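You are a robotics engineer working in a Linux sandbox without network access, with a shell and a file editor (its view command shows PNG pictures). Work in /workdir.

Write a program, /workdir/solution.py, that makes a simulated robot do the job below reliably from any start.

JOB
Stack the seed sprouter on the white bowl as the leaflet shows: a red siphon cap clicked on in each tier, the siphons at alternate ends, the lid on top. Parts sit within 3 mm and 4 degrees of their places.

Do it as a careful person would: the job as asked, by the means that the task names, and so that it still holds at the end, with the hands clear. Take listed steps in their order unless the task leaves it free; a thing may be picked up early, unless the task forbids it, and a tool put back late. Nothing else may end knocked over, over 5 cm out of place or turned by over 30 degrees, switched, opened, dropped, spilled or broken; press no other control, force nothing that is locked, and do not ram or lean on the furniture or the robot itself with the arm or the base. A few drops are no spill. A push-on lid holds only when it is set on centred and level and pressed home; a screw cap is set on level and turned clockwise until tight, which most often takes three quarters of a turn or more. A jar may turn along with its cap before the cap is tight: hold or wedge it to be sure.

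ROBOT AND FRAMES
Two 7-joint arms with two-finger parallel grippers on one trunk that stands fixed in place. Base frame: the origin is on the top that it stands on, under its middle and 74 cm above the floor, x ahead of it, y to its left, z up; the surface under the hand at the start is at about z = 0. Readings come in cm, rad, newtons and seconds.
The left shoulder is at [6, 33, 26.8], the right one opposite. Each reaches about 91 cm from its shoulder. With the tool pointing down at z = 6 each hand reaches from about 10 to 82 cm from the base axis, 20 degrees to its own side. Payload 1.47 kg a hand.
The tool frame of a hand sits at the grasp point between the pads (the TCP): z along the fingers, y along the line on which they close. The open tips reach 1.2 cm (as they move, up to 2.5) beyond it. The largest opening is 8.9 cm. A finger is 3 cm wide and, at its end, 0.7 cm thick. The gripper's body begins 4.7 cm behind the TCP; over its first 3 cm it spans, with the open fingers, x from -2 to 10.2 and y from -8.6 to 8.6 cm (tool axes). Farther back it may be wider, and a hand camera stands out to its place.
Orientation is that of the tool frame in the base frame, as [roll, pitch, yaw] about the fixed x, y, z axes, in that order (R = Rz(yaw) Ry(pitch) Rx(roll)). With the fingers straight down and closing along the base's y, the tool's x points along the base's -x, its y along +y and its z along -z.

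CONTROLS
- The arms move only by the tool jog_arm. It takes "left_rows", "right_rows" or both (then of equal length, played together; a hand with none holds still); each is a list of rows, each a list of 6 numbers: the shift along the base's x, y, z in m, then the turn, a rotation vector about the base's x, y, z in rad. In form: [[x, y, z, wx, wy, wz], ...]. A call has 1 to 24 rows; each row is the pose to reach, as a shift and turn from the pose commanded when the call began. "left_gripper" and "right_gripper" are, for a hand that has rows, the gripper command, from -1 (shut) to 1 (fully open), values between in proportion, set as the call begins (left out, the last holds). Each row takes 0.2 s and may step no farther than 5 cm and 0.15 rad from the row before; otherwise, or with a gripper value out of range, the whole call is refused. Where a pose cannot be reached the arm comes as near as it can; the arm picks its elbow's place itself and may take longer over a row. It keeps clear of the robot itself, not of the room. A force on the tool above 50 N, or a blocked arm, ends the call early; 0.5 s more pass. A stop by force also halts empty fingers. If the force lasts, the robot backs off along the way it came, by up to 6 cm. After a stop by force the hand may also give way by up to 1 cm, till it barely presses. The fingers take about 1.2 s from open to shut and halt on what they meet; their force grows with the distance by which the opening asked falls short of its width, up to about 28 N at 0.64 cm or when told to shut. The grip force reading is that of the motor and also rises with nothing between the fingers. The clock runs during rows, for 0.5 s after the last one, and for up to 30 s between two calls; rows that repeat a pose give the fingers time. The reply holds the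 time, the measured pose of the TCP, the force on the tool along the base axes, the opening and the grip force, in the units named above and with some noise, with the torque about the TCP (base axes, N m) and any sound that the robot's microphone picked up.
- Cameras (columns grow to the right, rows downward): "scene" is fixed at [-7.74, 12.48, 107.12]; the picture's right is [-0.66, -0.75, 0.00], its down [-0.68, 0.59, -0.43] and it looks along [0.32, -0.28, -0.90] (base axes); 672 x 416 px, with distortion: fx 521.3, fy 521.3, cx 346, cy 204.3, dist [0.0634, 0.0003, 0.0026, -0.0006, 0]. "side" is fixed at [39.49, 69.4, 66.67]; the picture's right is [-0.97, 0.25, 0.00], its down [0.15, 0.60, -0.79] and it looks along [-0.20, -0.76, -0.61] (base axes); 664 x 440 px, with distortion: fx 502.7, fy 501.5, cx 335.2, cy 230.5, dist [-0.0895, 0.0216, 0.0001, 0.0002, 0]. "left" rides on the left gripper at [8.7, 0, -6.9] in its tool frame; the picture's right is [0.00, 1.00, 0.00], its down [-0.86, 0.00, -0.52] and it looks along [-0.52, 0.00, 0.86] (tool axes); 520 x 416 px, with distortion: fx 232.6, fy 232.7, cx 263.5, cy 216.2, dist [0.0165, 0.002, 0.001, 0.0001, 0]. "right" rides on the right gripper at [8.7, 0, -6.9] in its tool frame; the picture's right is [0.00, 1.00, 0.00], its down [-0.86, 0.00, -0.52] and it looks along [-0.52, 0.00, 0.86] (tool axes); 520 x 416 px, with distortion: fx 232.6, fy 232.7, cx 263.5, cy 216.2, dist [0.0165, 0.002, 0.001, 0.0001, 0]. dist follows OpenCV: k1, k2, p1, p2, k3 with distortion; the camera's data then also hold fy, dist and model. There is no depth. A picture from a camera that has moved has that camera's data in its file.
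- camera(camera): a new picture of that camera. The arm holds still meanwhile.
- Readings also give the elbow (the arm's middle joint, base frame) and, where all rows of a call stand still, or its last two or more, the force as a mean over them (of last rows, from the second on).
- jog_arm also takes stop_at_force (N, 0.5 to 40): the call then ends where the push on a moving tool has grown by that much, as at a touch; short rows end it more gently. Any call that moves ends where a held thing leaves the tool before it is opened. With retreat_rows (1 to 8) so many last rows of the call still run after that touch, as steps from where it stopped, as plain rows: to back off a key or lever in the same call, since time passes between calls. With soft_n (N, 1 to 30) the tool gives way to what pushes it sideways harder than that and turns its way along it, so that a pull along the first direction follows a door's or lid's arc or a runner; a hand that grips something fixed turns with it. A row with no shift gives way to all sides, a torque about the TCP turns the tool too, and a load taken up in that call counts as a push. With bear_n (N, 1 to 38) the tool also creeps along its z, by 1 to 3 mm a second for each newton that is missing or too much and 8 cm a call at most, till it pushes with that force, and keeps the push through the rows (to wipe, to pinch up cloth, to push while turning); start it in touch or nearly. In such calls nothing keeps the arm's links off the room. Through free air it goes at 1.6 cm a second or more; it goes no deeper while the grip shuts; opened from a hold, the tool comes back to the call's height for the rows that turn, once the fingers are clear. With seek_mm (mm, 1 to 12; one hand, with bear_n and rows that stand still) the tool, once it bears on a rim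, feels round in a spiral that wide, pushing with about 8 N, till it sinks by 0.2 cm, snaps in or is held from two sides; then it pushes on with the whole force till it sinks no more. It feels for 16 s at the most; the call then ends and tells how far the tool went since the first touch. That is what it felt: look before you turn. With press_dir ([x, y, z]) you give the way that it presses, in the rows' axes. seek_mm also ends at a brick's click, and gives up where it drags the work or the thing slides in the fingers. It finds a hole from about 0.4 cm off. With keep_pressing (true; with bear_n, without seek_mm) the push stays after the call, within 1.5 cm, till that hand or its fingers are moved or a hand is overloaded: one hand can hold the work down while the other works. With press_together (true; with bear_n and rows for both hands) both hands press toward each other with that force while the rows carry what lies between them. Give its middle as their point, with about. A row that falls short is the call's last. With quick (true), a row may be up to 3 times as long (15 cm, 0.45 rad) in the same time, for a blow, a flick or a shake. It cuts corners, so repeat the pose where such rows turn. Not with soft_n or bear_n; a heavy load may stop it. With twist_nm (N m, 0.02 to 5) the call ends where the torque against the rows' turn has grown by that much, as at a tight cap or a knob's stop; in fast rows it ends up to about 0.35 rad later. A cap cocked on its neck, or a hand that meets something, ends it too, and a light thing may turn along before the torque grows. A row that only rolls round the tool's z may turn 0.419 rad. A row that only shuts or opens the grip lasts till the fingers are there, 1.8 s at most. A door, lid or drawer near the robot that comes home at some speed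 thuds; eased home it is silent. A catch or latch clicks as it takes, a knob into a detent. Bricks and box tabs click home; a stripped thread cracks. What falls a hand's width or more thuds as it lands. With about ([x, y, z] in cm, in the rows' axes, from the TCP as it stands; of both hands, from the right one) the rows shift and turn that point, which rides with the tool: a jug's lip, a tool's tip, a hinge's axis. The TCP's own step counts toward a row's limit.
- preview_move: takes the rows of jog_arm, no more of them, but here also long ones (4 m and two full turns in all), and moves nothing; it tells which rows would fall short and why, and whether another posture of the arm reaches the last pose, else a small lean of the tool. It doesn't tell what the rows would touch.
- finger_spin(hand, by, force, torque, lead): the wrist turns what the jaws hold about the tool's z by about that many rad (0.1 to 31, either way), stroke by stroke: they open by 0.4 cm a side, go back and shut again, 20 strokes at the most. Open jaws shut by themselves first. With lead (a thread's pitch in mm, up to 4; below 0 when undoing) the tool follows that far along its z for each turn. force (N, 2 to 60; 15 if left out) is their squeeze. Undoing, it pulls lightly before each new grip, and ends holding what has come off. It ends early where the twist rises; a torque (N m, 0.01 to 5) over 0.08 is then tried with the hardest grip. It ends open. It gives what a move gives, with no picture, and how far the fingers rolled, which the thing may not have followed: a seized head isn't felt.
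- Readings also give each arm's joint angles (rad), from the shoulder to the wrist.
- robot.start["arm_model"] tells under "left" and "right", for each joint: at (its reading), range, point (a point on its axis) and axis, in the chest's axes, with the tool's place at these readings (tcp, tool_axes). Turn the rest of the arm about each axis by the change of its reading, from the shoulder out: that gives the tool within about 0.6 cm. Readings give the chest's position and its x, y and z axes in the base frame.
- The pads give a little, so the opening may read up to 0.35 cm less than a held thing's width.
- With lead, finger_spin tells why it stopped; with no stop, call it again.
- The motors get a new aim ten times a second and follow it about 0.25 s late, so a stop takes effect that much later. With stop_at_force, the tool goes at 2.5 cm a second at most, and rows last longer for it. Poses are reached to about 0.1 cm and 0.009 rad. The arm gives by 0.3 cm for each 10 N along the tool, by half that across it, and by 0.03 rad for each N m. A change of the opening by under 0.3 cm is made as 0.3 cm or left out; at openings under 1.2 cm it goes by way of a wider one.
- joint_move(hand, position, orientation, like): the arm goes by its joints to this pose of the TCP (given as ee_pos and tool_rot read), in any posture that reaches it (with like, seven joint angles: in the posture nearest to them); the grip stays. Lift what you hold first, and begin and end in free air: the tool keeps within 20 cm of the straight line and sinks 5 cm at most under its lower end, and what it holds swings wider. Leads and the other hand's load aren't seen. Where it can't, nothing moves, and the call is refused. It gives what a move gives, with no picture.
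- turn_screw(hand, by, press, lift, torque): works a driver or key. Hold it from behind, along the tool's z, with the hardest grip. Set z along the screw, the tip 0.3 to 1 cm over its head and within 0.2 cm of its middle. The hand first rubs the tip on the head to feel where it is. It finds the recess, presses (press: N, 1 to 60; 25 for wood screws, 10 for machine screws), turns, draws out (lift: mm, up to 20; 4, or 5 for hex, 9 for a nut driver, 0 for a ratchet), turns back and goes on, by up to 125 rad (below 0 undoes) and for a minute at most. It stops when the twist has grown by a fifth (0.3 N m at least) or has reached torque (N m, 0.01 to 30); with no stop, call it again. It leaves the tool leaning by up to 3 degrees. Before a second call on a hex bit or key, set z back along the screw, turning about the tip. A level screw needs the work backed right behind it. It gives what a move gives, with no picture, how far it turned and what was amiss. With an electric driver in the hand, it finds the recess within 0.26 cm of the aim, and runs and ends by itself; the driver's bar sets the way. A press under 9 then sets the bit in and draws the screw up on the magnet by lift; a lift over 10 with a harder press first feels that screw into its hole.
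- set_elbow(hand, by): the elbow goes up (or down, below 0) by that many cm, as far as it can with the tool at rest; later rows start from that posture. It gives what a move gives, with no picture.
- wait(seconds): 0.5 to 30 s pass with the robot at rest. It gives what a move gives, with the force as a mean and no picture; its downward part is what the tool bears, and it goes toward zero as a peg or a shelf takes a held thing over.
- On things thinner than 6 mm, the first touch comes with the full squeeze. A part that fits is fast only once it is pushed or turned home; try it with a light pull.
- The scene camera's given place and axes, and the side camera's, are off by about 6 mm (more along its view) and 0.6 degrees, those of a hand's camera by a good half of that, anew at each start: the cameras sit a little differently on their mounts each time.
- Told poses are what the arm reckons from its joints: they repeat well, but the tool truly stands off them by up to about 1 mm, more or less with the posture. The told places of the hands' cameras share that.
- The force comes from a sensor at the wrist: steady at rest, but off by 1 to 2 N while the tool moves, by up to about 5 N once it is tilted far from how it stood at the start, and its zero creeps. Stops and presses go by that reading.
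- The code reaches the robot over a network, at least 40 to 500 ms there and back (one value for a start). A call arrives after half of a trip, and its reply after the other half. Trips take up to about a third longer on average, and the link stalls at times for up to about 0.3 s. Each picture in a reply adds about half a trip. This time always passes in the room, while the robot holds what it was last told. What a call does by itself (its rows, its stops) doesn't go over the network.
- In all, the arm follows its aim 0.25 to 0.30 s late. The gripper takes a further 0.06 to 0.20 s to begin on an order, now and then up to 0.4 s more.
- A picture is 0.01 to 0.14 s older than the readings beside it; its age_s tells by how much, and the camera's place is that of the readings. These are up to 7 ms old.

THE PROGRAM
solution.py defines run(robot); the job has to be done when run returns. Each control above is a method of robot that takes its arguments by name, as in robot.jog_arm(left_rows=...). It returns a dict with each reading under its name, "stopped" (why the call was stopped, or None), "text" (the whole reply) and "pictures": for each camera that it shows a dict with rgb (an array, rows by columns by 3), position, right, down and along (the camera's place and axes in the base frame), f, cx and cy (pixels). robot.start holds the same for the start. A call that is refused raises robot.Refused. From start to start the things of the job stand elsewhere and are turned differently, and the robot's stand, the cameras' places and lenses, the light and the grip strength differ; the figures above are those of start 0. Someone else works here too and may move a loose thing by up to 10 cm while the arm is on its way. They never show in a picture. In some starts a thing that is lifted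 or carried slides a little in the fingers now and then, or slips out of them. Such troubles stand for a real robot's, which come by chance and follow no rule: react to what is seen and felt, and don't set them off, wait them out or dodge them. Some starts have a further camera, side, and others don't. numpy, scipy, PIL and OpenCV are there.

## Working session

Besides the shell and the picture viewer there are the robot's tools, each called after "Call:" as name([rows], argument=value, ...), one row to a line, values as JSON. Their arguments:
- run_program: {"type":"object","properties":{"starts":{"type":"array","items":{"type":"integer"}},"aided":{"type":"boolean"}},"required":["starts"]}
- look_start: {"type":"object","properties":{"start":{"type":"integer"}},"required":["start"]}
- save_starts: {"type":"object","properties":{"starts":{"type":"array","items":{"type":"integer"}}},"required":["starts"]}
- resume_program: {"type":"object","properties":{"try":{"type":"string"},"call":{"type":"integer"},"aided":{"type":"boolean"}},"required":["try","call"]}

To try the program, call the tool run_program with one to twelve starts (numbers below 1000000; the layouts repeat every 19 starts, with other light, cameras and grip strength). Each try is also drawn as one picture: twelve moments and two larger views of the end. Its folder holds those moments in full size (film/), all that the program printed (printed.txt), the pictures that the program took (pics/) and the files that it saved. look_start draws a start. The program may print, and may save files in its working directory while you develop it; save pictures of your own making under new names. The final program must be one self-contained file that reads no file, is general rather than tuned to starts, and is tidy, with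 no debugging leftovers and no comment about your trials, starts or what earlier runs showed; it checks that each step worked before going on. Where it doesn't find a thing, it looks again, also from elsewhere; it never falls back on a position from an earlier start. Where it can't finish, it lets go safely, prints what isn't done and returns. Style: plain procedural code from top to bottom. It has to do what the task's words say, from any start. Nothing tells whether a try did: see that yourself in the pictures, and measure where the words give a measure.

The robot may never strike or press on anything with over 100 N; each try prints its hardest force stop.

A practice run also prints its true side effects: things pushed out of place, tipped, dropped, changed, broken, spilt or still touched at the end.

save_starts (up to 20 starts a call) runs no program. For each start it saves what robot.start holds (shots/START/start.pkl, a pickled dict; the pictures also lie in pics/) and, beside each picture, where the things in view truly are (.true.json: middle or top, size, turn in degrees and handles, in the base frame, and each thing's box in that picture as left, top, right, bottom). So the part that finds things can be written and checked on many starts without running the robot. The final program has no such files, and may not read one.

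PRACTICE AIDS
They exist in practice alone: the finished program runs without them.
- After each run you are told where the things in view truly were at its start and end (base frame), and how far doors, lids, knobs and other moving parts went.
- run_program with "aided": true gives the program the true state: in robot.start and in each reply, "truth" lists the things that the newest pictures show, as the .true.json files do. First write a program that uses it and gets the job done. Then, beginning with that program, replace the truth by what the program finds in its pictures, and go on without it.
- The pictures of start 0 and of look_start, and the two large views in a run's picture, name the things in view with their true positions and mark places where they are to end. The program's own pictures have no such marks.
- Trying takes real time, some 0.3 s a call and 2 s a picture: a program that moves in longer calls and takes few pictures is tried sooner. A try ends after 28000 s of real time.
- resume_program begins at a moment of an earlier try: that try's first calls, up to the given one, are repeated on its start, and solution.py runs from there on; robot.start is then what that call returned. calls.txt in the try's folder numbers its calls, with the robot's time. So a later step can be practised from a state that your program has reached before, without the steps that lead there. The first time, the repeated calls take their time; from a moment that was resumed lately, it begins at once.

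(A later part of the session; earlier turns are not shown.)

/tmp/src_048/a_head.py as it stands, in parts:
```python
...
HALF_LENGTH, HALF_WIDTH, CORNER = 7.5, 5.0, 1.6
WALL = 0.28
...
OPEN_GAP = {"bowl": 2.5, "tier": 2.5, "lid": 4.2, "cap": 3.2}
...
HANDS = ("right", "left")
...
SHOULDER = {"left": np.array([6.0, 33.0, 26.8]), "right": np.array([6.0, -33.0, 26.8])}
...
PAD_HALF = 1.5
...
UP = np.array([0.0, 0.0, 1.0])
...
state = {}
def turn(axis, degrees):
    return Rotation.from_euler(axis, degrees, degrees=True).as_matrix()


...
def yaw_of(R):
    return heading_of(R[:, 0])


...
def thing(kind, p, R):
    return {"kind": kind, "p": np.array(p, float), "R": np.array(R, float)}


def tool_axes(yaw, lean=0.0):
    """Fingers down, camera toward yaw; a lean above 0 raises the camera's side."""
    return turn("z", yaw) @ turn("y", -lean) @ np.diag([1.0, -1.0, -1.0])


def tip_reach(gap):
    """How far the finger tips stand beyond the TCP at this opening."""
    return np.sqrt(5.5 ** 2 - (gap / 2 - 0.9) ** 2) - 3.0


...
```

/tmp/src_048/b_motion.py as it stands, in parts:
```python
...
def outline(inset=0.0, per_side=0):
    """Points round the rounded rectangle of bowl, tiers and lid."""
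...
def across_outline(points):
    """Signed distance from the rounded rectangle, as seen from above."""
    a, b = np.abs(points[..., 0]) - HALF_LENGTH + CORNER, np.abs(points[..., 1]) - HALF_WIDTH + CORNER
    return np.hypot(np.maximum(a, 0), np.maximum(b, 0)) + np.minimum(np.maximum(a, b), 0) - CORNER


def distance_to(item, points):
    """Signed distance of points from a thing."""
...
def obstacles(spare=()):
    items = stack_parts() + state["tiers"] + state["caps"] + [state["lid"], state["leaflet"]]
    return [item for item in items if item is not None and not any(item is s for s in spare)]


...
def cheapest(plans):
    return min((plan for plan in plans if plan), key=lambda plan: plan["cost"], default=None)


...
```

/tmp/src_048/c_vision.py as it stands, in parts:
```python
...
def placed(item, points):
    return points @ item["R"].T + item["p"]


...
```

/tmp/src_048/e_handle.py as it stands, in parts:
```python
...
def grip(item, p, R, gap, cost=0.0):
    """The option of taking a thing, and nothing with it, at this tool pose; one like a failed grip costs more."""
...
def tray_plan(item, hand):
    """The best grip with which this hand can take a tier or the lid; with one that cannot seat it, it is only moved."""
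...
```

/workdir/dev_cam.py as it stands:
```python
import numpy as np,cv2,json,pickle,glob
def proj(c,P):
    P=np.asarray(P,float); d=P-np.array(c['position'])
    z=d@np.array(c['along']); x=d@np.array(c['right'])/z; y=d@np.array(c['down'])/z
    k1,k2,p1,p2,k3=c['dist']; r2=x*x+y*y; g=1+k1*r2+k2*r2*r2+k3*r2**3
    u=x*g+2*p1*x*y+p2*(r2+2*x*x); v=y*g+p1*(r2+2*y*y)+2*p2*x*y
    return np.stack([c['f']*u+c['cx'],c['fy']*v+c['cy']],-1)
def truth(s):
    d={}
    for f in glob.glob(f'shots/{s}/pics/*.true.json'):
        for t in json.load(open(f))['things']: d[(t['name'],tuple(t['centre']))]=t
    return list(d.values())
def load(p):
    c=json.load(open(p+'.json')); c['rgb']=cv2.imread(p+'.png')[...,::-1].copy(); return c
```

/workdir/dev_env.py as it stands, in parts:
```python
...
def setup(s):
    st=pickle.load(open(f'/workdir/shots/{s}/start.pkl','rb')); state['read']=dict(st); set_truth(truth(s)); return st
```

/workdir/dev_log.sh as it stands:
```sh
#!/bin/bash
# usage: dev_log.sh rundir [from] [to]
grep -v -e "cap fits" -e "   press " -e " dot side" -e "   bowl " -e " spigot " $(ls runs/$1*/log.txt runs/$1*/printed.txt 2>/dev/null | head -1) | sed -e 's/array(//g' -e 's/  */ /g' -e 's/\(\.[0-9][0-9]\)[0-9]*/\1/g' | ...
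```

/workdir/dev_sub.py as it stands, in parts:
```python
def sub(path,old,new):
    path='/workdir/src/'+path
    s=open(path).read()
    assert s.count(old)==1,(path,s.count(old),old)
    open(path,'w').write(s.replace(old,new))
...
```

```bash
cd /workdir && W=220 ./dev_log.sh 051_start11 295 2000 | grep -v "press\|cap in hand" | cut -c1-220 | head -120
```

```text
[296 392s] in hand [1.98 4.87 0.36] shift [-0.03 0.01 -0.07] turn [-0.07 -0.42 0.1 ] found 1.0 0.07 ERR [-0.05 0.02 0.01] yaw -0 tilt 0
[299 397s] FAULT drop [-1.49 8.36 0. ] level 1
[310 413s] on stack tier [ 0.03 -0.05 -3.34] yaw 0.35 tilt 0.27 found 0.86 0.05 ERR [-0.04 0.04 0.03] yaw -180 tilt 0
[310 413s] stack [25.66 9.64 8.17] -97.86 shift [ 0.05 0.02 -0.01] found 0.86 0.03 tilt 0.01 ERR [-0.04 0.04 -0.03] yaw 0 tilt 0
[318 422s] survey ('lid', [ 32. , -24.9, 1.8]), 0.97) ('tier', [27.2, 45.1, 4.9]), 0.65) ('tier', [14. , 7.5, 4.9]), 0.6) ('tier', [ 32.4, -24.1, 4.9]), 0.49) ('tier', [ 6. , -32.9, 4.9]), 0.44) ('tier', [26.4, 11.1, 4.9
[318 422s] STEP stack_tier 1 level 1
[323 429s] tier [14.31 7.17 3.91] 89.92 tilt 0.16 shift [ 0.31 -0.33 -0.99] found 0.92 0.03 ERR [ 0.01 0.07 -0.09] yaw -0 tilt 0
[323 429s] grip None
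[340 454s] on stack tier [-0.01 0.02 -3.27] yaw -0.2 tilt 0.25 found 0.84 0.05 ERR [-0.06 0.02 0.09] yaw 180 tilt 0
[340 454s] stack [25.64 9.62 8.21] -98.06 shift [-0.02 -0.02 0.05] found 0.85 0.03 tilt 0.01 ERR [-0.06 0.02 0.01] yaw -0 tilt 0
[354 469s] survey ('lid', [ 32. , -24.9, 1.8]), 0.97) ('tier', [27.2, 45.1, 4.9]), 0.65) ('tier', [14. , 7.5, 4.9]), 0.6) ('tier', [ 32.4, -24.1, 4.9]), 0.5) ('tier', [26.4, 11.1, 4.9]), 0.44) ('tier', [ 6. , -32.9, 4.9]
[354 469s] STEP stack_tier 2 level 1
[359 478s] tier [27.64 44.68 4.79] 102.76 tilt 0.15 shift [ 0.44 -0.42 -0.11] found 1.0 0.03 ERR [-0.06 -0.01 -0.11] yaw 180 tilt 0
[359 478s] grip ('left', 0.89, [ 2. , -4.86, 0.45]), [-0.38, -0.44, 0. , 2.83, -0. , 0.75, 1.41]))
[363 486s] tier [27.66 44.63 4.81] -77.26 tilt 0.13 shift [ 0.02 -0.05 0.02] found 1.0 0.03 ERR [-0.04 -0.07 -0.09] yaw -0 tilt 0
[368 495s] lowered [ 0.02 -0.09 0.01] [ 0.3 -0.2 -0.4]
[369 496s] shut 0.27 [ 0.4 -0.1 -0.5] [ 2.1 -4.86 0.45]
[376 505s] stack [25.63 9.67 8.16] -98.23 shift [-0.01 0.05 -0.05] found 0.53 0.06 tilt 0.01 ERR [-0.07 0.07 -0.04] yaw -0 tilt 0
[399 543s] on stack tier [ 0.01 -0.01 -3.32] yaw -0.02 tilt 0.31 found 0.85 0.05 ERR [-0.05 0.02 0.09] yaw 180 tilt 0
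[399 543s] stack [25.65 9.61 8.23] -98.05 shift [ 0.01 -0. 0.01] found 0.85 0.03 tilt 0.01 ERR [-0.05 0.01 0.03] yaw -0 tilt 0
[414 561s] survey ('lid', [ 32. , -24.9, 1.8]), 0.98) ('tier', [30.8, -6.9, 4.9]), 0.64) ('tier', [14. , 7.5, 4.9]), 0.61) ('tier', [ 32. , -24.1, 4.9]), 0.5) ('tier', [ 6. , -32.9, 4.9]), 0.45) ('tier', [26.4, 11.1, 4.9
[414 561s] STEP stack_tier 3 level 1
[419 568s] tier [14.31 7.17 3.91] 89.94 tilt 0.12 shift [ 0.31 -0.33 -0.99] found 0.92 0.03 ERR [ 0.02 0.07 -0.09] yaw -0 tilt 0
[419 568s] grip None
[436 591s] on stack tier [ 0.05 0.02 -3.31] yaw -0.1 tilt 0.3 found 0.85 0.05 ERR [-0.06 0.06 0.12] yaw 180 tilt 0
[436 591s] stack [25.64 9.66 8.25] -98.13 shift [-0.01 0.04 0.02] found 0.85 0.03 tilt 0.01 ERR [-0.06 0.06 0.05] yaw -0 tilt 0
[474 638s] survey ('lid', [ 32. , -24.9, 1.8]), 0.97) ('tier', [31.2, -7.7, 4.9]), 0.83) ('tier', [14.4, 7.5, 4.9]), 0.66) ('tier', [26.4, 11.1, 4.9]), 0.49) ('tier', [ 6. , -33.3, 4.9]), 0.44) ('tier', [ 32. , -24.1, 4.
[474 638s] STEP stack_tier 4 level 1
[487 653s] tier [31.09 -7.69 4.88] -0.68 tilt 0.05 shift [-0.11 0.01 -0.02] found 1.0 0.03 ERR [-0.01 0.01 -0.02] yaw 0 tilt 0
[487 653s] grip ('right', 1.04, [ 2. , -4.86, 0.45]), [ 0.24, -0.41, 0.52, 2.76, 0.29, 0.76, 0.52]))
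[495 662s] tier [31.12 -7.72 4.85] -0.72 tilt 0.36 shift [ 0.03 -0.03 -0.03] found 1.0 0.03 ERR [ 0.01 -0.01 -0.05] yaw 0 tilt 0
[500 671s] lowered [ 0.02 -0.04 0.02] [0.6 0.2 0.4]
[501 672s] shut 0.27 [0.5 0.2 0.5] [ 1.99 -4.86 0.46]
[510 682s] stack [25.64 9.62 8.23] -98.22 shift [-0. -0.03 -0.02] found 1.0 0.04 tilt 0.01 ERR [-0.06 0.02 0.03] yaw -0 tilt 0
[516 688s] in hand [ 2.03 -4.85 0.46] shift [ 0.04 0.01 -0.01] turn [0.29 0. 0.03] found 0.99 0.07 ERR [ 0.02 -0.01 0.03] yaw -0 tilt 0
[520 694s] lowered [-0. 0.06 0.33] [ 0.6 -0.1 1. ]
[520 694s] nest -0.07 [0.08, 0.11, -0.01]
[523 698s] pull 0.07 [ 0.01 0.07 -0.05] [0.2 0.3 1.3]
[531 707s] on stack tier [ 0.04 0.05 -0.02] yaw 0.46 tilt 0.21 found 0.76 0.05 ERR [-0.01 0.06 0.01] yaw 0 tilt 0
[531 707s] STEP fit_siphon 0 level 2
[545 722s] cap [ 18.82 -14.14 1.98] [0. 0. 1.] found 0.97 0.05 ERR [ 0.02 -0.04 -0.02] yaw 0 tilt 0
[545 722s] end 1.0 facing 1.0 ratio 1.32
[545 722s] end 1.0 facing 0.81 ratio 1.21
[545 722s] cap plan ('left', 1.45, None, [0. , 0. , 2.3]), [ 0., 0., -1.]), [ 1.31, 0.24, 0. , 2.14, -0. , 0.76, 1.31]))
[558 739s] cap from hover [ 0.03 0.03 -0.02] found 0.96 ERR [ 0.05 -0.01 -0.04] yaw 0 tilt 0
[563 747s] lowered [-0. 0.01 -0.05] [ 0.4 -0.5 -0.1]
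[564 749s] shut 1.68 [ 0.3 -0.6 0.2] [0. 0. 2.26]
[569 754s] stack [25.65 9.67 11.52] 82.37 shift [ 0.06 0. -0.09] found 0.76 0.03 tilt 0.05 ERR [ 0.05 0.07 -0.08] yaw 0 tilt 0
[581 769s] lowered [ 0.1 -0. 0.57] [ 0.4 -0.3 0.4]
[581 769s] cap touch [ 0.1 -0. 0.17] [ 0.4 -0.3 0.4]
[588 778s] stack [25.69 9.7 11.49] 82.26 shift [ 0.04 0.03 -0.03] found 0.81 0.02 tilt 0.02 ERR [-0.01 0. -0.11] yaw 0 tilt 0
[588 778s] cap in tier [ 4.83 -0.03 -1.8 ] 2.56
[594 787s] lowered [ 0.05 -0.03 0.74] [ 0.4 -0.6 0.6]
[599 791s] HEARD ['heard: snap'] snap
[605 800s] stack [25.73 9.73 11.54] 82.23 shift [0.04 0.03 0.05] found 0.79 0.03 tilt 0.03 ERR [ 0.02 0.03 -0.06] yaw 0 tilt 0
[605 800s] cap in tier [ 4.84 -0.02 -1.8 ] 2.08
[605 800s] STEP stack_tier 0 level 2
[609 808s] tier [14.33 7.17 3.91] 89.93 tilt 0.1 shift [-0.07 -0.33 -0.99] found 0.93 0.03 ERR [ 0.03 0.07 -0.09] yaw -0 tilt 0
[609 808s] grip None
[627 834s] on stack tier [ 2.66 -2.69 -1.35] yaw -86.62 tilt 12.06 found 0.5 0.06 ERR [-3.24 -1.9 2.04] yaw 94 tilt 0
[627 834s] stack [25.67 9.72 11.6 ] 81.9 shift [-0.06 -0.01 0.06] found 0.78 0.03 tilt 0.01 ERR [-0.03 0.02 0. ] yaw -0 tilt 0
[643 851s] survey ('lid', [ 32. , -24.9, 1.8]), 0.97) ('tier', [14. , 7.5, 4.9]), 0.57) ('tier', [ 32. , -24.1, 4.9]), 0.5) ('tier', [ 6. , -32.5, 4.9]), 0.45) ('tier', [26.4, 11.1, 4.9]), 0.44) ('tier', [44. , 4.3, 4.9]
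[643 851s] STEP stack_tier 1 level 2
[648 858s] tier [14.33 7.16 3.91] 89.88 tilt 0.19 shift [ 0.33 -0.34 -0.99] found 0.93 0.03 ERR [ 0.03 0.06 -0.09] yaw -0 tilt 0
[648 858s] grip None
[666 882s] on stack tier [ 2.66 -2.6 -1.46] yaw -86.23 tilt 12.01 found 0.5 0.06 ERR [-3.23 -1.91 1.98] yaw 94 tilt 0
[666 882s] stack [25.65 9.74 11.63] 82.02 shift [-0.01 0.03 0.03] found 0.78 0.03 tilt 0.01 ERR [-0.05 0.04 0.03] yaw 0 tilt 0
[682 900s] survey ('lid', [ 32. , -24.9, 1.8]), 0.98) ('tier', [14. , 7.5, 4.9]), 0.57) ('tier', [ 32. , -24.1, 4.9]), 0.48) ('tier', [26.4, 11.1, 4.9]), 0.45) ('tier', [ 6. , -32.5, 4.9]), 0.44) ('tier', [44. , 4.3, 4.9
[682 900s] STEP stack_tier 2 level 2
[687 907s] tier [14.34 7.16 3.9 ] 89.97 tilt 0.22 shift [ 0.34 -0.34 -1. ] found 0.93 0.03 ERR [ 0.05 0.06 -0.1 ] yaw -0 tilt 0
[687 907s] grip None
[705 932s] on stack tier [ 2.65 -2.69 -1.36] yaw -86.54 tilt 11.15 found 0.51 0.07 ERR [-3.26 -1.87 2.1 ] yaw 93 tilt 0
[705 932s] stack [25.67 9.74 11.65] 81.96 shift [ 0.02 -0. 0.02] found 0.78 0.03 tilt 0.01 ERR [-0.03 0.04 0.05] yaw -0 tilt 0
[721 949s] survey ('lid', [ 32. , -24.9, 1.8]), 0.97) ('tier', [14. , 7.5, 4.9]), 0.57) ('tier', [ 32. , -24.1, 4.9]), 0.5) ('tier', [26.4, 11.1, 4.9]), 0.44) ('tier', [ 6. , -32.5, 4.9]), 0.44) ('tier', [44.4, 4.3, 4.9]
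[721 949s] STEP stack_tier 3 level 2
[726 956s] tier [14.31 7.16 3.92] 89.89 tilt 0.15 shift [ 0.31 -0.34 -0.98] found 0.93 0.03 ERR [ 0.01 0.06 -0.08] yaw -0 tilt 0
[726 956s] grip None
[744 979s] on stack tier [ 2.65 -2.71 -1.41] yaw -86.33 tilt 11.41 found 0.51 0.07 ERR [-3.29 -1.87 2.08] yaw 94 tilt 0
[744 979s] stack [25.63 9.73 11.64] 82.01 shift [-0.04 -0.01 -0.01] found 0.78 0.03 tilt 0.01 ERR [-0.07 0.03 0.04] yaw 0 tilt 0
[784 1028s] survey ('lid', [ 32. , -24.9, 1.8]), 0.97) ('tier', [14.4, 7.5, 4.9]), 0.65) ('tier', [26.4, 11.1, 4.9]), 0.48) ('tier', [ 6. , -33.3, 4.9]), 0.44) ('tier', [46.8, 39.9, 4.9]), 0.41) ('tier', [44. , 6.3, 4.9]
[784 1028s] STEP stack_tier 4 level 2
[789 1036s] tier [14.34 7.15 3.9 ] 89.93 tilt 0.18 shift [-0.06 -0.35 -1. ] found 0.93 0.03 ERR [ 0.05 0.06 -0.1 ] yaw -0 tilt 0
[789 1036s] grip None
[807 1059s] on stack tier [ 2.67 -2.61 -1.44] yaw -86.23 tilt 12.04 found 0.51 0.06 ERR [-3.25 -1.91 2.04] yaw 94 tilt 0
[807 1059s] stack [25.65 9.74 11.64] 82.02 shift [0.02 0.01 0. ] found 0.78 0.03 tilt 0.01 ERR [-0.05 0.04 0.04] yaw 0 tilt 0
[823 1077s] survey ('lid', [ 32. , -24.9, 1.8]), 0.98) ('tier', [14. , 7.5, 4.9]), 0.57) ('tier', [ 32. , -24.1, 4.9]), 0.49) ('tier', [26.4, 11.1, 4.9]), 0.45) ('tier', [ 6. , -32.5, 4.9]), 0.44) ('tier', [44. , 4.3, 4.
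[823 1077s] STEP stack_tier 5 level 2
[828 1084s] tier [14.33 7.15 3.92] 89.9 tilt 0.1 shift [ 0.33 -0.35 -0.98] found 0.93 0.03 ERR [ 0.03 0.06 -0.08] yaw -0 tilt 0
[828 1084s] grip None
[846 1108s] on stack tier [ 2.67 -2.71 -1.34] yaw -86.55 tilt 10.96 found 0.5 0.07 ERR [-3.27 -1.89 2.14] yaw 93 tilt 0
[846 1108s] stack [25.67 9.71 11.65] 82.0 shift [ 0.02 -0.03 0.01] found 0.78 0.03 tilt 0.01 ERR [-0.03 0.01 0.05] yaw -0 tilt 0
[862 1124s] survey ('lid', [ 32. , -24.9, 1.8]), 0.97) ('tier', [14. , 7.5, 4.9]), 0.57) ('tier', [ 32. , -24.1, 4.9]), 0.49) ('tier', [ 6. , -32.5, 4.9]), 0.46) ('tier', [26.4, 11.1, 4.9]), 0.44) ('tier', [44.4, 4.3, 4.
[862 1124s] STEP stack_tier 6 level 2
[867 1131s] tier [14.34 7.16 3.9 ] 89.89 tilt 0.1 shift [ 0.34 -0.34 -1. ] found 0.93 0.03 ERR [ 0.04 0.07 -0.1 ] yaw -0 tilt 0
[867 1131s] grip None
[885 1155s] on stack tier [ 2.61 -2.61 -1.44] yaw -86.27 tilt 11.96 found 0.51 0.06 ERR [-3.21 -1.88 2.05] yaw 94 tilt 0
[885 1155s] stack [25.69 9.75 11.66] 82.01 shift [0.02 0.05 0.01] found 0.78 0.03 tilt 0.01 ERR [-0.01 0.05 0.06] yaw 0 tilt 0
[901 1172s] survey ('lid', [ 32. , -24.9, 1.8]), 0.97) ('tier', [14. , 7.5, 4.9]), 0.57) ('tier', [ 32. , -24.1, 4.9]), 0.5) ('tier', [ 6. , -32.5, 4.9]), 0.45) ('tier', [26.4, 11.1, 4.9]), 0.44) ('tier', [44.4, 4.3, 4.9
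[901 1172s] STEP stack_tier 7 level 2
[906 1178s] tier [14.34 7.15 3.9 ] 89.95 tilt 0.17 shift [ 0.34 -0.35 -1. ] found 0.93 0.03 ERR [ 0.04 0.05 -0.1 ] yaw -0 tilt 0
[906 1178s] grip None
[924 1203s] on stack tier [ 2.68 -2.63 -1.46] yaw -86.25 tilt 11.91 found 0.49 0.07 ERR [-3.23 -1.89 2.04] yaw 94 tilt 0
[924 1203s] stack [25.67 9.73 11.64] 82.03 shift [-0.02 -0.03 -0.01] found 0.78 0.03 tilt 0.01 ERR [-0.03 0.03 0.04] yaw 0 tilt 0
[964 1251s] survey ('lid', [ 32. , -24.9, 1.8]), 0.96) ('tier', [14.4, 7.5, 4.9]), 0.65) ('tier', [26.4, 11.1, 4.9]), 0.49) ('tier', [ 6. , -33.3, 4.9]), 0.45) ('tier', [ 32. , -24.5, 4.9]), 0.41) ('tier', [46.8, 39.9, 4
```

```bash
cd /workdir && for s in 0 3 4 6 8 10 12; do echo == $s; grep -A14 "FAULT" runs/051_start$s/log.txt | grep "tier\b\|STEP\|grip" | cut -c1-200 | head -7; done
```

```text
== 0
[87 145s]   on stack tier [0.87 6.7  0.29] yaw -96.09 tilt 13.35 found 0.29 1.54 ERR [2.   4.3  2.14] yaw -93 tilt 21
[94 156s] survey ('lid', array([ 36.8, -45.1,   1.8]), 0.99) ('tier', array([34.4, 23.7,  4.9]), 0.9) ('tier', array([25.6,  9.3,  4.9]), 0.81) ('tier', array([ 36.8, -44.7,   4.9]), 0.65) ('tier', ar
[94 156s] STEP stack_tier 1 level 0
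[98 163s]    tier [ 21.48 -20.45   6.24] 4.68 tilt 21.15 shift [ 1.08 -0.55  1.34] found 1.0 0.03 ERR [ 0.01 -0.03 -0.03] yaw 180 tilt 21
[98 163s]   grip ('left', 1.4773665063708457, array([2.  , 4.86, 0.45]), array([ 1.35,  0.51, -0.02,  1.56, -0.05,  1.43,  1.43]))
[108 183s]    tier [ 21.4  -20.41   6.12] -175.51 tilt 20.97 shift [-0.07  0.04 -0.11] found 0.97 0.04 ERR [-0.05  0.   -0.14] yaw -1 tilt 21
== 3
[429 597s]   on stack tier [ 1.48  3.24 -0.66] yaw -89.92 tilt 4.96 found 0.54 0.08 ERR [0.86 3.21 2.69] yaw 90 tilt 0
[436 606s] survey ('lid', array([ 43.2, -41.1,   1.8]), 0.98) ('tier', array([37.2, 30.9,  4.9]), 0.87) ('tier', array([ 43.2, -40.7,   4.9]), 0.65) ('tier', array([36.8,  2.9,  4.9]), 0.65) ('tier', 
[436 606s] STEP stack_tier 1 level 1
[440 611s]    tier [36.82  3.67  5.85] 10.1 tilt 37.72 shift [0.02 0.77 0.95] found 0.71 0.05 ERR [-0.07 -0.04 -0.03] yaw 0 tilt 38
[440 611s]   grip ('right', 1.4770097745034119, array([2.  , 4.86, 0.45]), array([ 1.24,  0.65, -0.13,  1.53, -0.29,  1.52,  1.03]))
[447 624s]    tier [36.8   3.71  5.89] 10.42 tilt 37.81 shift [-0.02  0.05  0.04] found 0.7 0.04 ERR [-0.08  0.01  0.01] yaw 0 tilt 38
[457 643s]   on stack tier [ 1.81 -4.28  0.58] yaw 31.24 tilt 0.28 found 0.73 0.04 ERR [-0.07  0.01 -0.03] yaw -0 tilt 0
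== 4
[238 396s]   on stack tier [-0.11 -0.15 -3.14] yaw 0.14 tilt 4.8 found 0.57 0.18 ERR [0.07 0.05 0.31] yaw 180 tilt 0
[248 411s] survey ('lid', array([ 42.8, -28.3,   1.8]), 0.97) ('tier', array([42. , 41.3,  4.9]), 0.86) ('tier', array([ 42.8, -28.3,   4.9]), 0.66) ('tier', array([43.6,  8.5,  4.9]), 0.65) ('tier', 
[248 411s] STEP stack_tier 1 level 1
[252 418s]    tier [43.48  8.03  4.07] 115.07 tilt 0.14 shift [-0.12 -0.47 -0.83] found 1.0 0.03 ERR [-0.02 -0.08  0.07] yaw -180 tilt 0
[252 418s]   grip ('left', 0.2036278815583773, array([2.  , 4.86, 0.45]), array([ 0.47,  0.14,  0.  ,  2.24,  0.  ,  0.77, -0.66]))
[256 424s]    tier [43.47  8.02  4.04] -64.96 tilt 0.14 shift [-0.01 -0.01 -0.03] found 1.0 0.03 ERR [-0.03 -0.08  0.04] yaw 0 tilt 0
== 6
[213 341s]   on stack tier [ 0.11 -0.03 -2.73] yaw 1.39 tilt 5.98 found 0.49 0.17 ERR [ 0.05 -0.18  0.66] yaw -179 tilt 0
[220 351s] survey ('lid', array([ 38.4, -41.9,   1.8]), 0.97) ('tier', array([33.2, 30.1,  4.9]), 0.84) ('tier', array([ 38.4, -41.5,   4.9]), 0.67) ('tier', array([43.6, -1.1,  4.9]), 0.6) ('tier', a
[220 351s] STEP stack_tier 1 level 1
[224 357s]    tier [43.6  -2.21  3.93] 107.52 tilt 0.1 shift [ 0.   -1.11 -0.97] found 0.97 0.03 ERR [-0.1  -0.01 -0.07] yaw -0 tilt 0
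[224 357s]   grip ('right', 0.5518515299755373, array([2.  , 4.86, 0.45]), array([ 0.69,  0.36, -0.  ,  1.92, -0.  ,  0.86,  1.95]))
[228 364s]    tier [43.59 -2.17  3.94] 107.46 tilt 0.13 shift [-0.01  0.04  0.01] found 1.0 0.03 ERR [-0.12  0.03 -0.06] yaw -1 tilt 0
== 8
[331 516s]   on stack tier [-0.06  0.11 -3.36] yaw 0.3 tilt 0.13 found 0.88 0.05 ERR [-0.02  0.01  0.03] yaw 180 tilt 0
[339 528s] survey ('lid', array([ 29.6, -23.3,   1.8]), 0.94) ('tier', array([11.2, 14.3,  4.9]), 0.68) ('tier', array([30. , 47.1,  4.9]), 0.68) ('tier', array([ 30. , -22.9,   4.9]), 0.55) ('tier', 
[339 528s] STEP stack_tier 1 level 1
[344 536s]    tier [11.76 16.37  7.15] 151.87 tilt 35.92 shift [0.56 2.07 2.25] found 0.7 0.2 ERR [ 0.1  -0.07 -0.27] yaw -0 tilt 37
[344 536s]   grip ('right', 10.007347795744229, array([4.2 , 4.86, 2.9 ]), array([ 1.54,  0.01, -0.04,  2.18, -0.21,  1.04, -1.04]))
[362 567s]    tier [11.74 16.45  7.44] 152.22 tilt 36.99 shift [-0.01  0.08  0.29] found 0.86 0.04 ERR [ 0.11 -0.01  0.05] yaw 0 tilt 37
== 10
[229 307s]   on stack tier [ 0.03  0.06 -3.33] yaw -0.5 tilt 0.39 found 0.88 0.05 ERR [ 0.06 -0.05  0.04] yaw -180 tilt 0
[236 318s] survey ('lid', array([ 32. , -32.3,   1.8]), 0.98) ('tier', array([27.6, 34.9,  4.9]), 0.62) ('tier', array([ 32.4, -31.5,   4.9]), 0.5) ('tier', array([12.4,  6.5,  4.9]), 0.48) ('tier', a
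[236 318s] STEP stack_tier 1 level 1
[240 324s]    tier [11.35  9.06  8.16] 38.49 tilt 39.18 shift [-1.05  2.56  3.26] found 0.85 0.04 ERR [0.2  0.09 0.21] yaw 0 tilt 40
[243 327s]    tier [11.27  8.97  7.99] 38.46 tilt 39.49 shift [-0.09 -0.09 -0.17] found 0.94 0.05 ERR [0.11 0.02 0.05] yaw 0 tilt 40
[243 327s]   grip ('left', 9.52474719625897, array([-2.39, -4.86,  2.05]), array([ 1.32, -0.78,  0.13,  2.87, -0.24,  0.92,  2.07]))
[247 336s]    tier [11.03  8.82  7.73] 38.48 tilt 40.2 shift [-0.23 -0.15 -0.27] found 0.83 0.06 ERR [-0.1 -0.1 -0.2] yaw 0 tilt 40
== 12
[192 290s]   on stack tier [ 0.05  0.02 -3.39] yaw 0.01 tilt 0.2 found 0.82 0.05 ERR [ 0.   -0.01 -0.01] yaw -180 tilt 0
[202 302s] survey ('lid', array([ 34.8, -30.9,   1.8]), 0.99) ('tier', array([39.6, 31.5,  4.9]), 0.88) ('tier', array([20.8,  7.5,  4.9]), 0.57) ('tier', array([ 35.2, -30.1,   4.9]), 0.48) ('tier', 
[202 302s] STEP stack_tier 1 level 1
[206 310s]    tier [20.21  9.2   7.32] 150.31 tilt 36.53 shift [-0.59  1.7   2.42] found 0.99 0.02 ERR [0.04 0.01 0.01] yaw -180 tilt 37
[206 310s]   grip ('right', 3.1208846360746776, array([4.  , 4.86, 0.45]), array([ 1.62,  0.02, -0.12,  2.25, -0.6 ,  1.25, -0.82]))
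[213 325s]    tier [20.19  9.23  7.25] -29.48 tilt 36.68 shift [-0.02  0.03 -0.07] found 0.77 0.07 ERR [ 0.03  0.03 -0.05] yaw 1 tilt 37
```

```bash
cd /workdir && cat dev_env.py dev_tape.py | head -120; cat dev_plan.py | head -50; cat dev_sub.py
```

```text
import sys,pickle,time,glob,json
import numpy as np
from dev_cam import truth
np.set_printoptions(precision=2,suppress=True,linewidth=200,legacy="1.25")
def log(*a): print(*a)
def off_truth(i): return ''
for f in sorted(glob.glob('/workdir/src/[a-z]_*.py')): exec(compile(open(f).read(),f,'exec'))
def true_thing(t):
    c=np.array(t['centre'],float); R=turn('z',t['yaw']); n=t['name']
    if n=='drip bowl': return thing('bowl',c+UP*2.4,R)
    if n=='sprouting tier': return thing('tier',c+UP*2,R)
    if n=='sprouter lid': return thing('lid',c-UP*0.55,R)
    if n=='siphon cap': return thing('cap',c,R@turn('y',t['tilt']))
    if 'leaflet' in n:
        R=turn('z',t['yaw']+90); return thing('leaflet',c*[1,1,0]-R[:,0]*9.65,R)
    return thing(n,c,R)
def set_truth(ts):
    T=[true_thing(t) for t in ts]; g=lambda k:[t for t in T if t['kind']==k]
    b=g('siphon board')[0]['p']
    state.update(bowl=g('bowl')[0],level=0,tiers=g('tier'),caps=g('cap'),lid=g('lid')[0],leaflet=g('leaflet')[0],front=b[0]+37.3,side=b[1]-35,load={'left':None,'right':None})
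def setup(s):
    st=pickle.load(open(f'/workdir/shots/{s}/start.pkl','rb')); state['read']=dict(st); set_truth(truth(s)); return st
from dev_env import *
import re,os
def logname(d): return 'log.txt' if os.path.exists(d+'/log.txt') else 'printed.txt'
def load_run(d):
    d=glob.glob(f'/workdir/runs/{d}*')[0]
    tape=pickle.load(open(d+'/tape.pkl','rb'))
    pngs=[f for f in sorted(glob.glob(d+'/pics/*.png'),key=lambda f:int(os.path.basename(f).split('_')[0])) if not os.path.basename(f).startswith('000_')]
    k=0; shots={}; read={}
    for n,(name,kw,r) in enumerate(tape):
        if isinstance(r,str): continue
        if name!='camera': read={**read,**r}
        else:
            shots[n]=dict(file=pngs[k],cam=kw['camera'],shot=r['pictures'][kw['camera']],read=read,truth=r.get('truth')); k+=1
    mounts={'left':np.zeros(6),'right':np.zeros(6)}
    for l in open(d+'/'+logname(d if 'd' in dir() else run['dir'])):
        m=re.search(r'mount (\w+) \[(.*?)\] \[(.*?)\]',l)
        if m: mounts[m[1]]=np.r_[[float(x) for x in m[2].split()],np.radians([float(x) for x in m[3].split()])]
    run=dict(dir=d,tape=tape,shots=shots,mounts=mounts,wood={})
    for h in HANDS:
        get_view(run,min(n for n in shots if shots[n]['cam']==h))
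    return run
def get_view(run,n):
    s=run['shots'][n]; state.update(read=dict(s['read']),mount=run['mounts'],wood=run['wood'])
    rgb=cv2.imread(s['file'])[...,::-1]
    assert int(rgb.astype(np.int64).sum())==s['shot']['rgb'],(n,s['file'])
    v=read_picture(s['cam'],{**s['shot'],'rgb':rgb}); v['rgb']=rgb; v['truth']=[true_thing(t) for t in s['truth'] or []]
    return v
def draw(v,items=(),edges=None,S=2,gain=1.0,mask=True):
    im=cv2.resize(np.clip(v['rgb'][...,::-1]*gain,0,255).astype(np.uint8),None,fx=S,fy=S,interpolation=cv2.INTER_CUBIC)
    P=lambda px:np.round(((px+0.5)*S-0.5)*16).astype(np.int32)
    if mask:
        cs,_=cv2.findContours(cv2.resize(v['free'],None,fx=S,fy=S,interpolation=cv2.INTER_NEAREST).astype(np.uint8),cv2.RETR_LIST,cv2.CHAIN_APPROX_SIMPLE); cv2.drawContours(im,cs,-1,(255,128,0),1)
    for it,col in zip(items,[(0,255,255),(255,0,255),(255,255,0),(0,0,255)]*3):
        c=corners(it['kind']); n=32 if it['kind']=='cap' else 28
        for ring in c.reshape(-1,n,3):
            ring=np.vstack([np.linspace(a,b,6) for a,b in zip(ring,np.roll(ring,-1,0))])
            for q in P(project(v,placed(it,ring)))[::2]: cv2.circle(im,tuple(int(x) for x in q),8,col,-1,cv2.LINE_AA,4)
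    if edges is not None:
        for q in P(edges[1]): cv2.circle(im,tuple(int(x) for x in q),24,(0,0,255),-1,cv2.LINE_AA,4)
    return im
def near(v,kind,p):
    return min([t for t in v['truth'] if t['kind']==kind],key=lambda t:np.linalg.norm(t['p']-p))
def recal(run):
    txt=open(run['dir']+'/'+logname(d if 'd' in dir() else run['dir'])).read()
    for end,hand in [(int(m[1]),m[2]) for m in re.finditer(r'\[(\d+) \d+s\]\s+mount (\w+)',txt)]:
        sight=[]
        for n in [n for n in sorted(run['shots']) if n<=end and run['shots'][n]['cam']==hand][-6:]:
            v=get_view(run,n); b=[t for t in v['truth'] if t['kind']=='bowl'][0]
            sight.append((v,fit([v],b,(2,2,1,.02,.02,.2),rim_only=True)['edges'][0]))
        fit_mount(hand,b,sight)
    return run
def lines(run,pat):
    return [(int(m[1]),m[0]) for m in re.finditer(r'^\[(\d+) \d+s\]\s+'+pat+'.*$',open(run['dir']+'/'+logname(d if 'd' in dir() else run['dir'])).read(),re.M)]
from dev_env import *
import dev_env
def log(*a): pass
dev_env.log=log
def setq(hand,q):
    state['read'][hand+'_joint angles']=list(q); state['read'][other(hand)+'_joint angles']=list(PARKED)
STAT=[]
def go(plan,load=None,gap=3):
    h=plan['hand']
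    state['read'][other(h)+'_joint angles']=list(PARKED)
    q0=joints(h); path=find_path(h,plan['posture'],gap,load)
    setq(h,plan['posture'])
    if path is None: return 'NOPATH'
    if load is None: return len(path)
    line=np.vstack([np.linspace(a,b,15) for a,b in zip([q0]+path,path)]); tcp,tool=forward(h,line)[:2]; tip=tcp+2.4*tool[:,:,2]
    L=np.linalg.norm(np.diff(tip,axis=0),axis=1).sum(); STAT.append((load['kind']+('R' if 'way' not in plan else ''),tip[:,2].max(),L,len(path)))
    return '%d z%.0f L%.0f'%(len(path),tip[:,2].max(),L)
def carry(pl,make,gap):
    h=pl['hand']; state['load'][h]=pl['load']; p2=make(); b=go(p2,pl['load'],gap); state['load'][h]=None
    return p2,b
def sim(s):
    setup(s); state.update(failed=[],places=[],clicked=0,astray=None,unreached={'left':[],'right':[]})
    [c.update(sure=True) for c in state['caps']]; setq('right',LOOKOUT); out=[]; t0=time.time()
    for level in range(3):
        caps=np.mean([c['p'] for c in state['caps']],0)
        t=min(state['tiers'],key=lambda t:np.linalg.norm(t['p']-caps))
        pl=cheapest(tray_plan(t,h) for h in HANDS)
        if not pl: out.append('T:FAIL'); 
        else:
            a=go(pl); forget(t)
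            p2,b=carry(pl,lambda:choose(pl['hand'],seat_options(pl['load']),0.3),0.3)
            out.append('T%s%.1f(%s,%s)'%(pl['hand'][0],pl['cost'],a,b))
        forget(t); state['places'].append({**t,'p':t['p']-UP*4}); state['level']+=1
        cap=min(state['caps'],key=lambda c:np.linalg.norm(c['p']-stack_top()['p']))
        txt='C%d:'%round(tilt_of(cap['R']))
        for k in range(4):
            pl=cheapest(direct_plan(cap,h) for h in HANDS) or regrasp_plan(cap)
            if not pl: txt+='FAIL'; break
            a=go(pl); forget(cap)
            if 'then' not in pl:
                p2,b=carry(pl,lambda:choose(pl['hand'],seat_options(pl['load']),1.7),1.7)
                txt+='D%s%.1f(%s,%s)'%(pl['hand'][0],pl['cost'],a,b); break
            pl['load']=squared(pl['load']); p2,b=carry(pl,lambda:set_down_plan(pl['hand'],pl['load'],pl["then"],cap,pl["spots"]),1.7)
            lean=np.degrees(np.arctan2(pl['route'][0][1][2,0],-pl['route'][0][1][2,2]))
            txt+='%s%s[%.0f>%d%s]%.1f(%s,%s) '%('S' if upright_lean(squared(pl['load'])['R'][:,2]).round()==pl['then'] and pl['gap']<3.5 else 'L',pl['hand'][0],lean,pl['then'],'e' if pl['gap']>3.5 else 's' if abs(pl['load']['R'][1,2])>0.2 else '',pl['cost'],a,b)
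            p,R=p2['route'][0]; cap=thing('cap',p+R@pl['load']['p'],R@pl['load']['R']); cap['sure']=True; state['caps'].append(cap)
        forget(cap); out.append(txt)
    pl=cheapest(tray_plan(state['lid'],h) for h in HANDS)
    if pl:
        a=go(pl); forget(state['lid']); p2,b=carry(pl,lambda:choose(pl['hand'],seat_options(pl['load']),2.3),2.3)
def sub(path,old,new):
    path='/workdir/src/'+path
    s=open(path).read()
    assert s.count(old)==1,(path,s.count(old),old)
    open(path,'w').write(s.replace(old,new))
def cut(path,start,end,new):
    path='/workdir/src/'+path
    s=open(path).read()
    assert s.count(start)==1,(path,s.count(start),start)
    a=s.index(start); b=s.index(end,a+1) if end else len(s)
    open(path,'w').write(s[:a]+new+s[b:])
```

```bash
cd /workdir && cat > /tmp/drops.py <<'E'
from dev_env import *
import dev_env
dev_env.log=lambda *a:None
old=dev_env.tray_grips
def new(item):
    if item["kind"] == "lid":
        return old(item)
    tip, leans = tip_reach(WALL), (0, 25, -25)
    spots = [(cost, [-ahead * way, side * (HALF_WIDTH - WALL / 2), -2.0], 90 - 90 * way)
             for ahead, cost in ((2, 0), (4, 1.5), (0, 2), (-2, 2), (-4, 3)) for side in (1, -1) for way in (1, -1)]
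    spots += [(3.5, [WALL / 2 - HALF_LENGTH, 0, -2.0], yaw) for yaw in (90, -90)]
    spots += [(5, [end*(HALF_LENGTH - WALL / 2), y, -2.0], yaw) for yaw in (90, -90) for end in (1,-1) for y in (-1.9,1.9)]
    spots += [(5, [(HALF_LENGTH - WALL / 2), 0, -2.0], yaw) for yaw in (90, -90)]
    options = []
    for lean in leans:
        for cost, spot, yaw in spots:
            R = tool_axes(yaw, lean)
            p = spot + UP * PAD_HALF * abs(R[2, 0]) - tip * R[:, 2]
            options.append(grip(item, placed(item, p), item["R"] @ R, OPEN_GAP[item["kind"]], cost + abs(lean) / 4))
    return options
def plans(t):
    out=[]
    for f in (old,new):
        dev_env.tray_grips=f
        pl=cheapest(tray_plan(t,h) for h in HANDS)
        out.append(pl)
    return out
def base(s):
    setup(s); state.update(failed=[],places=[],clicked=0,astray=None,unreached={'left':[],'right':[]})
base(11); state['level']=1
state['tiers']=state['tiers'][:2]
for yaw in (90,-90):
    t=thing('tier',[14.3,7.15,4.0],turn('z',yaw)); state['tiers'].append(t)
    print(yaw,[p and (p['hand'],round(p['cost'],1),p['load']['p']) for p in plans(t)]); state['tiers'].pop()
rng=np.random.default_rng(0); n=0; a=b=0; t0=time.time()
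while n<120 and time.time()-t0<450:
    s=int(rng.integers(19)); base(s); state['level']=int(rng.integers(3))
    rng.shuffle(state['tiers']); state['tiers']=state['tiers'][:2-state['level']]
    bowl=state['bowl']; ang=rng.uniform(0,2*np.pi); d=rng.uniform(10,17)
    t=thing('tier',[bowl['p'][0]+d*np.cos(ang),bowl['p'][1]+d*np.sin(ang),4.0],turn('z',rng.uniform(0,360)))
    pts=placed(t,np.vstack([np.c_[outline(0,4),np.full(44,z)] for z in (-0.5,-3.5)]))
    if any(distance_to(o,pts).min()<0.1 for o in obstacles() if o['kind']!='cap'): continue
    if any(across_outline((pts-o['p'])@o['R']).min()<0 for o in obstacles() if o['kind'] in('tier','bowl','lid')): continue
    if np.hypot(pts[:,0],pts[:,1]).min()<6.5 or min(np.linalg.norm((pts-sh)[:,:2],axis=1).min() for sh in SHOULDER.values())<7: continue
    state['tiers'].append(t); n+=1
    po,pn=plans(t); a+=po is None; b+=pn is None
    if po is None: print(s,state['level'],t['p'],round(yaw_of(t['R'])),'new',pn and (round(pn['cost'],1),pn['load']['p']),flush=True)
print(n,'none old',a,'none new',b)
E
PYTHONPATH=.:$PYTHONPATH timeout 560 python /tmp/drops.py
```

```text
90 [None, ('right', 5.2, array([ 1.9 , -7.36,  0.45]))]
-90 [('right', 4.3, array([0.  , 7.36, 0.45])), ('right', 4.3, array([0.  , 7.36, 0.45]))]
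8 2 [ 9.78 12.17  4.  ] -169 new None
14 2 [ 12.48 -12.68   4.  ] 142 new (6.1, array([-1.9 , -7.36,  0.45]))
120 none old 2 none new 1
```

```bash
cd /workdir && python - <<'E'
from dev_sub import sub
sub('e_handle.py','''        spots += [(3.5, [WALL / 2 - HALF_LENGTH, 0, -2.0], yaw) for yaw in (90, -90)]
''','''        spots += [(3.5 + abs(aside), [end * (HALF_LENGTH - WALL / 2), aside, -2.0], yaw)
                  for end, aside in ((-1, 0), (-1, 2), (-1, -2), (1, 2), (1, -2)) for yaw in (90, -90)]
''')
E
cat > ex_ends.py <<'E'
# dev only: allow only the off-centre end-wall grips on tiers
_grips = tray_grips
def tray_grips(item):
    options = _grips(item)
    if item["kind"] != "tier": return options
    keep = []
    for k, o in enumerate(options):
        j = k % 30
        if j >= 26 or (j >= 22 and state["level"] == 1): keep.append(o)
        else: keep.append({**o, "cost": o["cost"] + 9})
    return keep
E
python build.py dev ex_ends.py
```

```text
dev 2158 lines
```

Call:
run_program(starts=[1,2,5,7], aided=true)

```text
start 1: the program ran to its end; ended at 1343 s after 889 calls; force stops 0; side effects: none; picture: runs/052_start1/film.png
truly, at the start (base frame, cm): drip bowl middle [32.2, 5.1, 2.4], turned -122.0 degrees; sprouting tier middle [34.6, 23.4, 2.9], turned -3.0 degrees; sprouting tier middle [35.3, 36.6, 2.9], turned -3.0 degrees; sprouting tier middle [34.9, -12.8, 2.9], turned 0.0 degrees; sprouter lid middle [40.2, -32.6, 2.3], turned 108.0 degrees; siphon cap middle [22.9, -10.1, 1.8], turned -130.0 degrees; siphon cap middle [22.7, -19.4, 2.0], turned -90.0 degrees; siphon cap middle [26.9, -23.8, 1.8], turned -1.0 degrees; siphon board middle [31.9, -19.4, 0.5], turned -90.0 degrees; tray board middle [35.0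, 30.0, 0.5], turned -93.0 degrees; sprouter leaflet middle [57.8, 2.5, 13.3], turned -88.0 degrees
truly, at the end (base frame, cm): drip bowl middle [32.3, 5.1, 2.4], turned -122.0 degrees; sprouting tier middle [32.3, 5.1, 9.6], turned 58.0 degrees; sprouting tier middle [32.2, 5.1, 13.0], turned -122.0 degrees; sprouting tier middle [32.3, 5.1, 6.2], turned -122.0 degrees; sprouter lid middle [32.2, 5.1, 15.9], turned -122.0 degrees; siphon cap middle [29.8, 1.0, 6.1], turned 61.0 degrees; siphon cap middle [34.9, 9.1, 9.5], turned -135.0 degrees; siphon cap middle [29.6, 1.0, 12.9], turned -140.0 degrees; tray board middle [35.0, 30.0, 0.5], turned -93.0 degrees; siphon board middle [31.9, -19.4, 0.5], turned -90.0 degrees
The sprouter is stacked.
cpu 33.9

start 2: the program ran to its end; ended at 918 s after 573 calls; force stops 0; side effects: none; picture: runs/052_start2/film.png
truly, at the start (base frame, cm): drip bowl middle [40.4, -4.9, 2.4], turned 72.0 degrees; sprouting tier middle [36.6, 13.7, 2.9], turned 0.0 degrees; sprouting tier middle [32.2, 28.8, 2.9], turned 46.0 degrees; sprouting tier middle [39.9, -22.8, 2.9], turned 0.0 degrees; sprouter lid middle [43.1, -39.7, 2.4], turned 108.0 degrees; siphon cap middle [29.3, -24.1, 1.8], turned 12.0 degrees; siphon cap middle [28.1, -32.3, 1.8], turned -153.0 degrees; siphon cap middle [22.8, -35.8, 1.1], turned -156.0 degrees; siphon board middle [36.9, -29.4, 0.5], turned -90.0 degrees; sprouter leaflet middle [62.0, -8.0, 13.3], turned -88.0 degrees; tray board middle [36.6, 20.3, 0.5], turned -90.0 degrees
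truly, at the end (base frame, cm): drip bowl middle [40.4, -4.9, 2.4], turned 72.0 degrees; sprouting tier middle [40.0, -23.0, 2.9], turned -179.0 degrees; sprouting tier middle [36.7, 13.8, 2.9], turned -1.0 degrees; sprouting tier middle [40.4, -4.8, 6.2], turned 72.0 degrees; sprouter lid middle [43.1, -39.7, 2.4], turned 108.0 degrees; siphon cap middle [41.9, -0.2, 6.1], turned -111.0 degrees; siphon cap middle [28.2, -32.5, 1.7], turned -64.0 degrees; siphon cap middle [22.8, -35.8, 1.1], turned -156.0 degrees; siphon board middle [36.9, -29.4, 0.5], turned -90.0 degrees; tray board middle [36.6, 20.3, 0.5], turned -90.0 degrees
Not done: tier 2, the cap of tier 2, tier 3, the cap of tier 3, the lid.
cpu 22.6

start 5: the program ran to its end; ended at 1039 s after 765 calls; force stops 0; side effects: none; picture: runs/052_start5/film.png
truly, at the start (base frame, cm): drip bowl middle [36.8, 4.9, 2.4], turned -73.0 degrees; sprouting tier middle [33.8, 25.0, 2.9], turned 169.0 degrees; sprouting tier middle [44.7, 39.6, 2.9], turned 170.0 degrees; sprouting tier middle [39.9, -12.8, 2.9], turned 0.0 degrees; sprouter lid middle [42.4, -30.6, 2.4], turned 69.0 degrees; siphon cap middle [27.7, -13.4, 2.0], turned -90.0 degrees; siphon cap middle [30.8, -20.3, 1.8], turned 79.0 degrees; siphon cap middle [22.1, -29.7, 0.8], turned 57.0 degrees; sprouter leaflet middle [63.2, 1.0, 13.3], turned -91.0 degrees; siphon board middle [36.9, -19.4, 0.5], turned -90.0 degrees; tray board middle [39.0, 30.6, 0.5], turned -100.0 degrees
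truly, at the end (base frame, cm): drip bowl middle [36.8, 4.9, 2.4], turned -73.0 degrees; sprouting tier middle [36.9, 5.0, 9.6], turned 107.0 degrees; sprouting tier middle [36.9, 4.9, 13.0], turned -73.0 degrees; sprouting tier middle [36.9, 4.9, 6.2], turned -72.0 degrees; sprouter lid middle [36.9, 4.9, 15.9], turned 107.0 degrees; siphon cap middle [38.3, 0.4, 6.1], turned -120.0 degrees; siphon cap middle [35.5, 9.5, 9.5], turned -71.0 degrees; siphon cap middle [38.3, 0.3, 12.9], turned 96.0 degrees; tray board middle [39.0, 30.6, 0.5], turned -100.0 degrees; siphon board middle [36.9, -19.4, 0.5], turned -90.0 degrees
The sprouter is stacked.
cpu 24.3

start 7: the program ran to its end; ended at 996 s after 626 calls; force stops 0; side effects: none; picture: runs/052_start7/film.png
truly, at the start (base frame, cm): drip bowl middle [34.5, -4.8, 2.4], turned -89.0 degrees; sprouting tier middle [38.2, 12.4, 2.9], turned 25.0 degrees; sprouting tier middle [32.4, 31.3, 2.9], turned 33.0 degrees; sprouting tier middle [39.9, -22.4, 2.9], turned 2.0 degrees; sprouter lid middle [40.7, -44.1, 2.1], turned -36.0 degrees; siphon cap middle [29.0, -17.5, 1.7], turned 67.0 degrees; siphon cap middle [27.9, -29.3, 2.0], turned -88.0 degrees; siphon cap middle [21.7, -36.1, 0.9], turned 56.0 degrees; sprouter leaflet middle [62.7, 0.7, 13.3], turned -90.0 degrees; siphon board middle [37.1, -29.0, 0.5], turned -88.0 degrees; tray board middle [34.9, 20.0, 0.5], turned -86.0 degrees
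truly, at the end (base frame, cm): drip bowl middle [34.5, -4.8, 2.4], turned -88.0 degrees; sprouting tier middle [34.5, -4.8, 13.0], turned -88.0 degrees; sprouting tier middle [34.5, -4.8, 9.6], turned 91.0 degrees; sprouting tier middle [34.6, -4.8, 6.2], turned -88.0 degrees; sprouter lid middle [34.4, -4.8, 15.9], turned 92.0 degrees; siphon cap middle [34.7, -9.6, 6.1], turned -5.0 degrees; siphon cap middle [34.4, 0.0, 9.5], turned -3.0 degrees; siphon cap middle [34.6, -9.6, 12.9], turned 49.0 degrees; siphon board middle [37.1, -29.0, 0.5], turned -88.0 degrees; tray board middle [34.9, 20.0, 0.5], turned -86.0 degrees
The sprouter is stacked.
cpu 21.6
```

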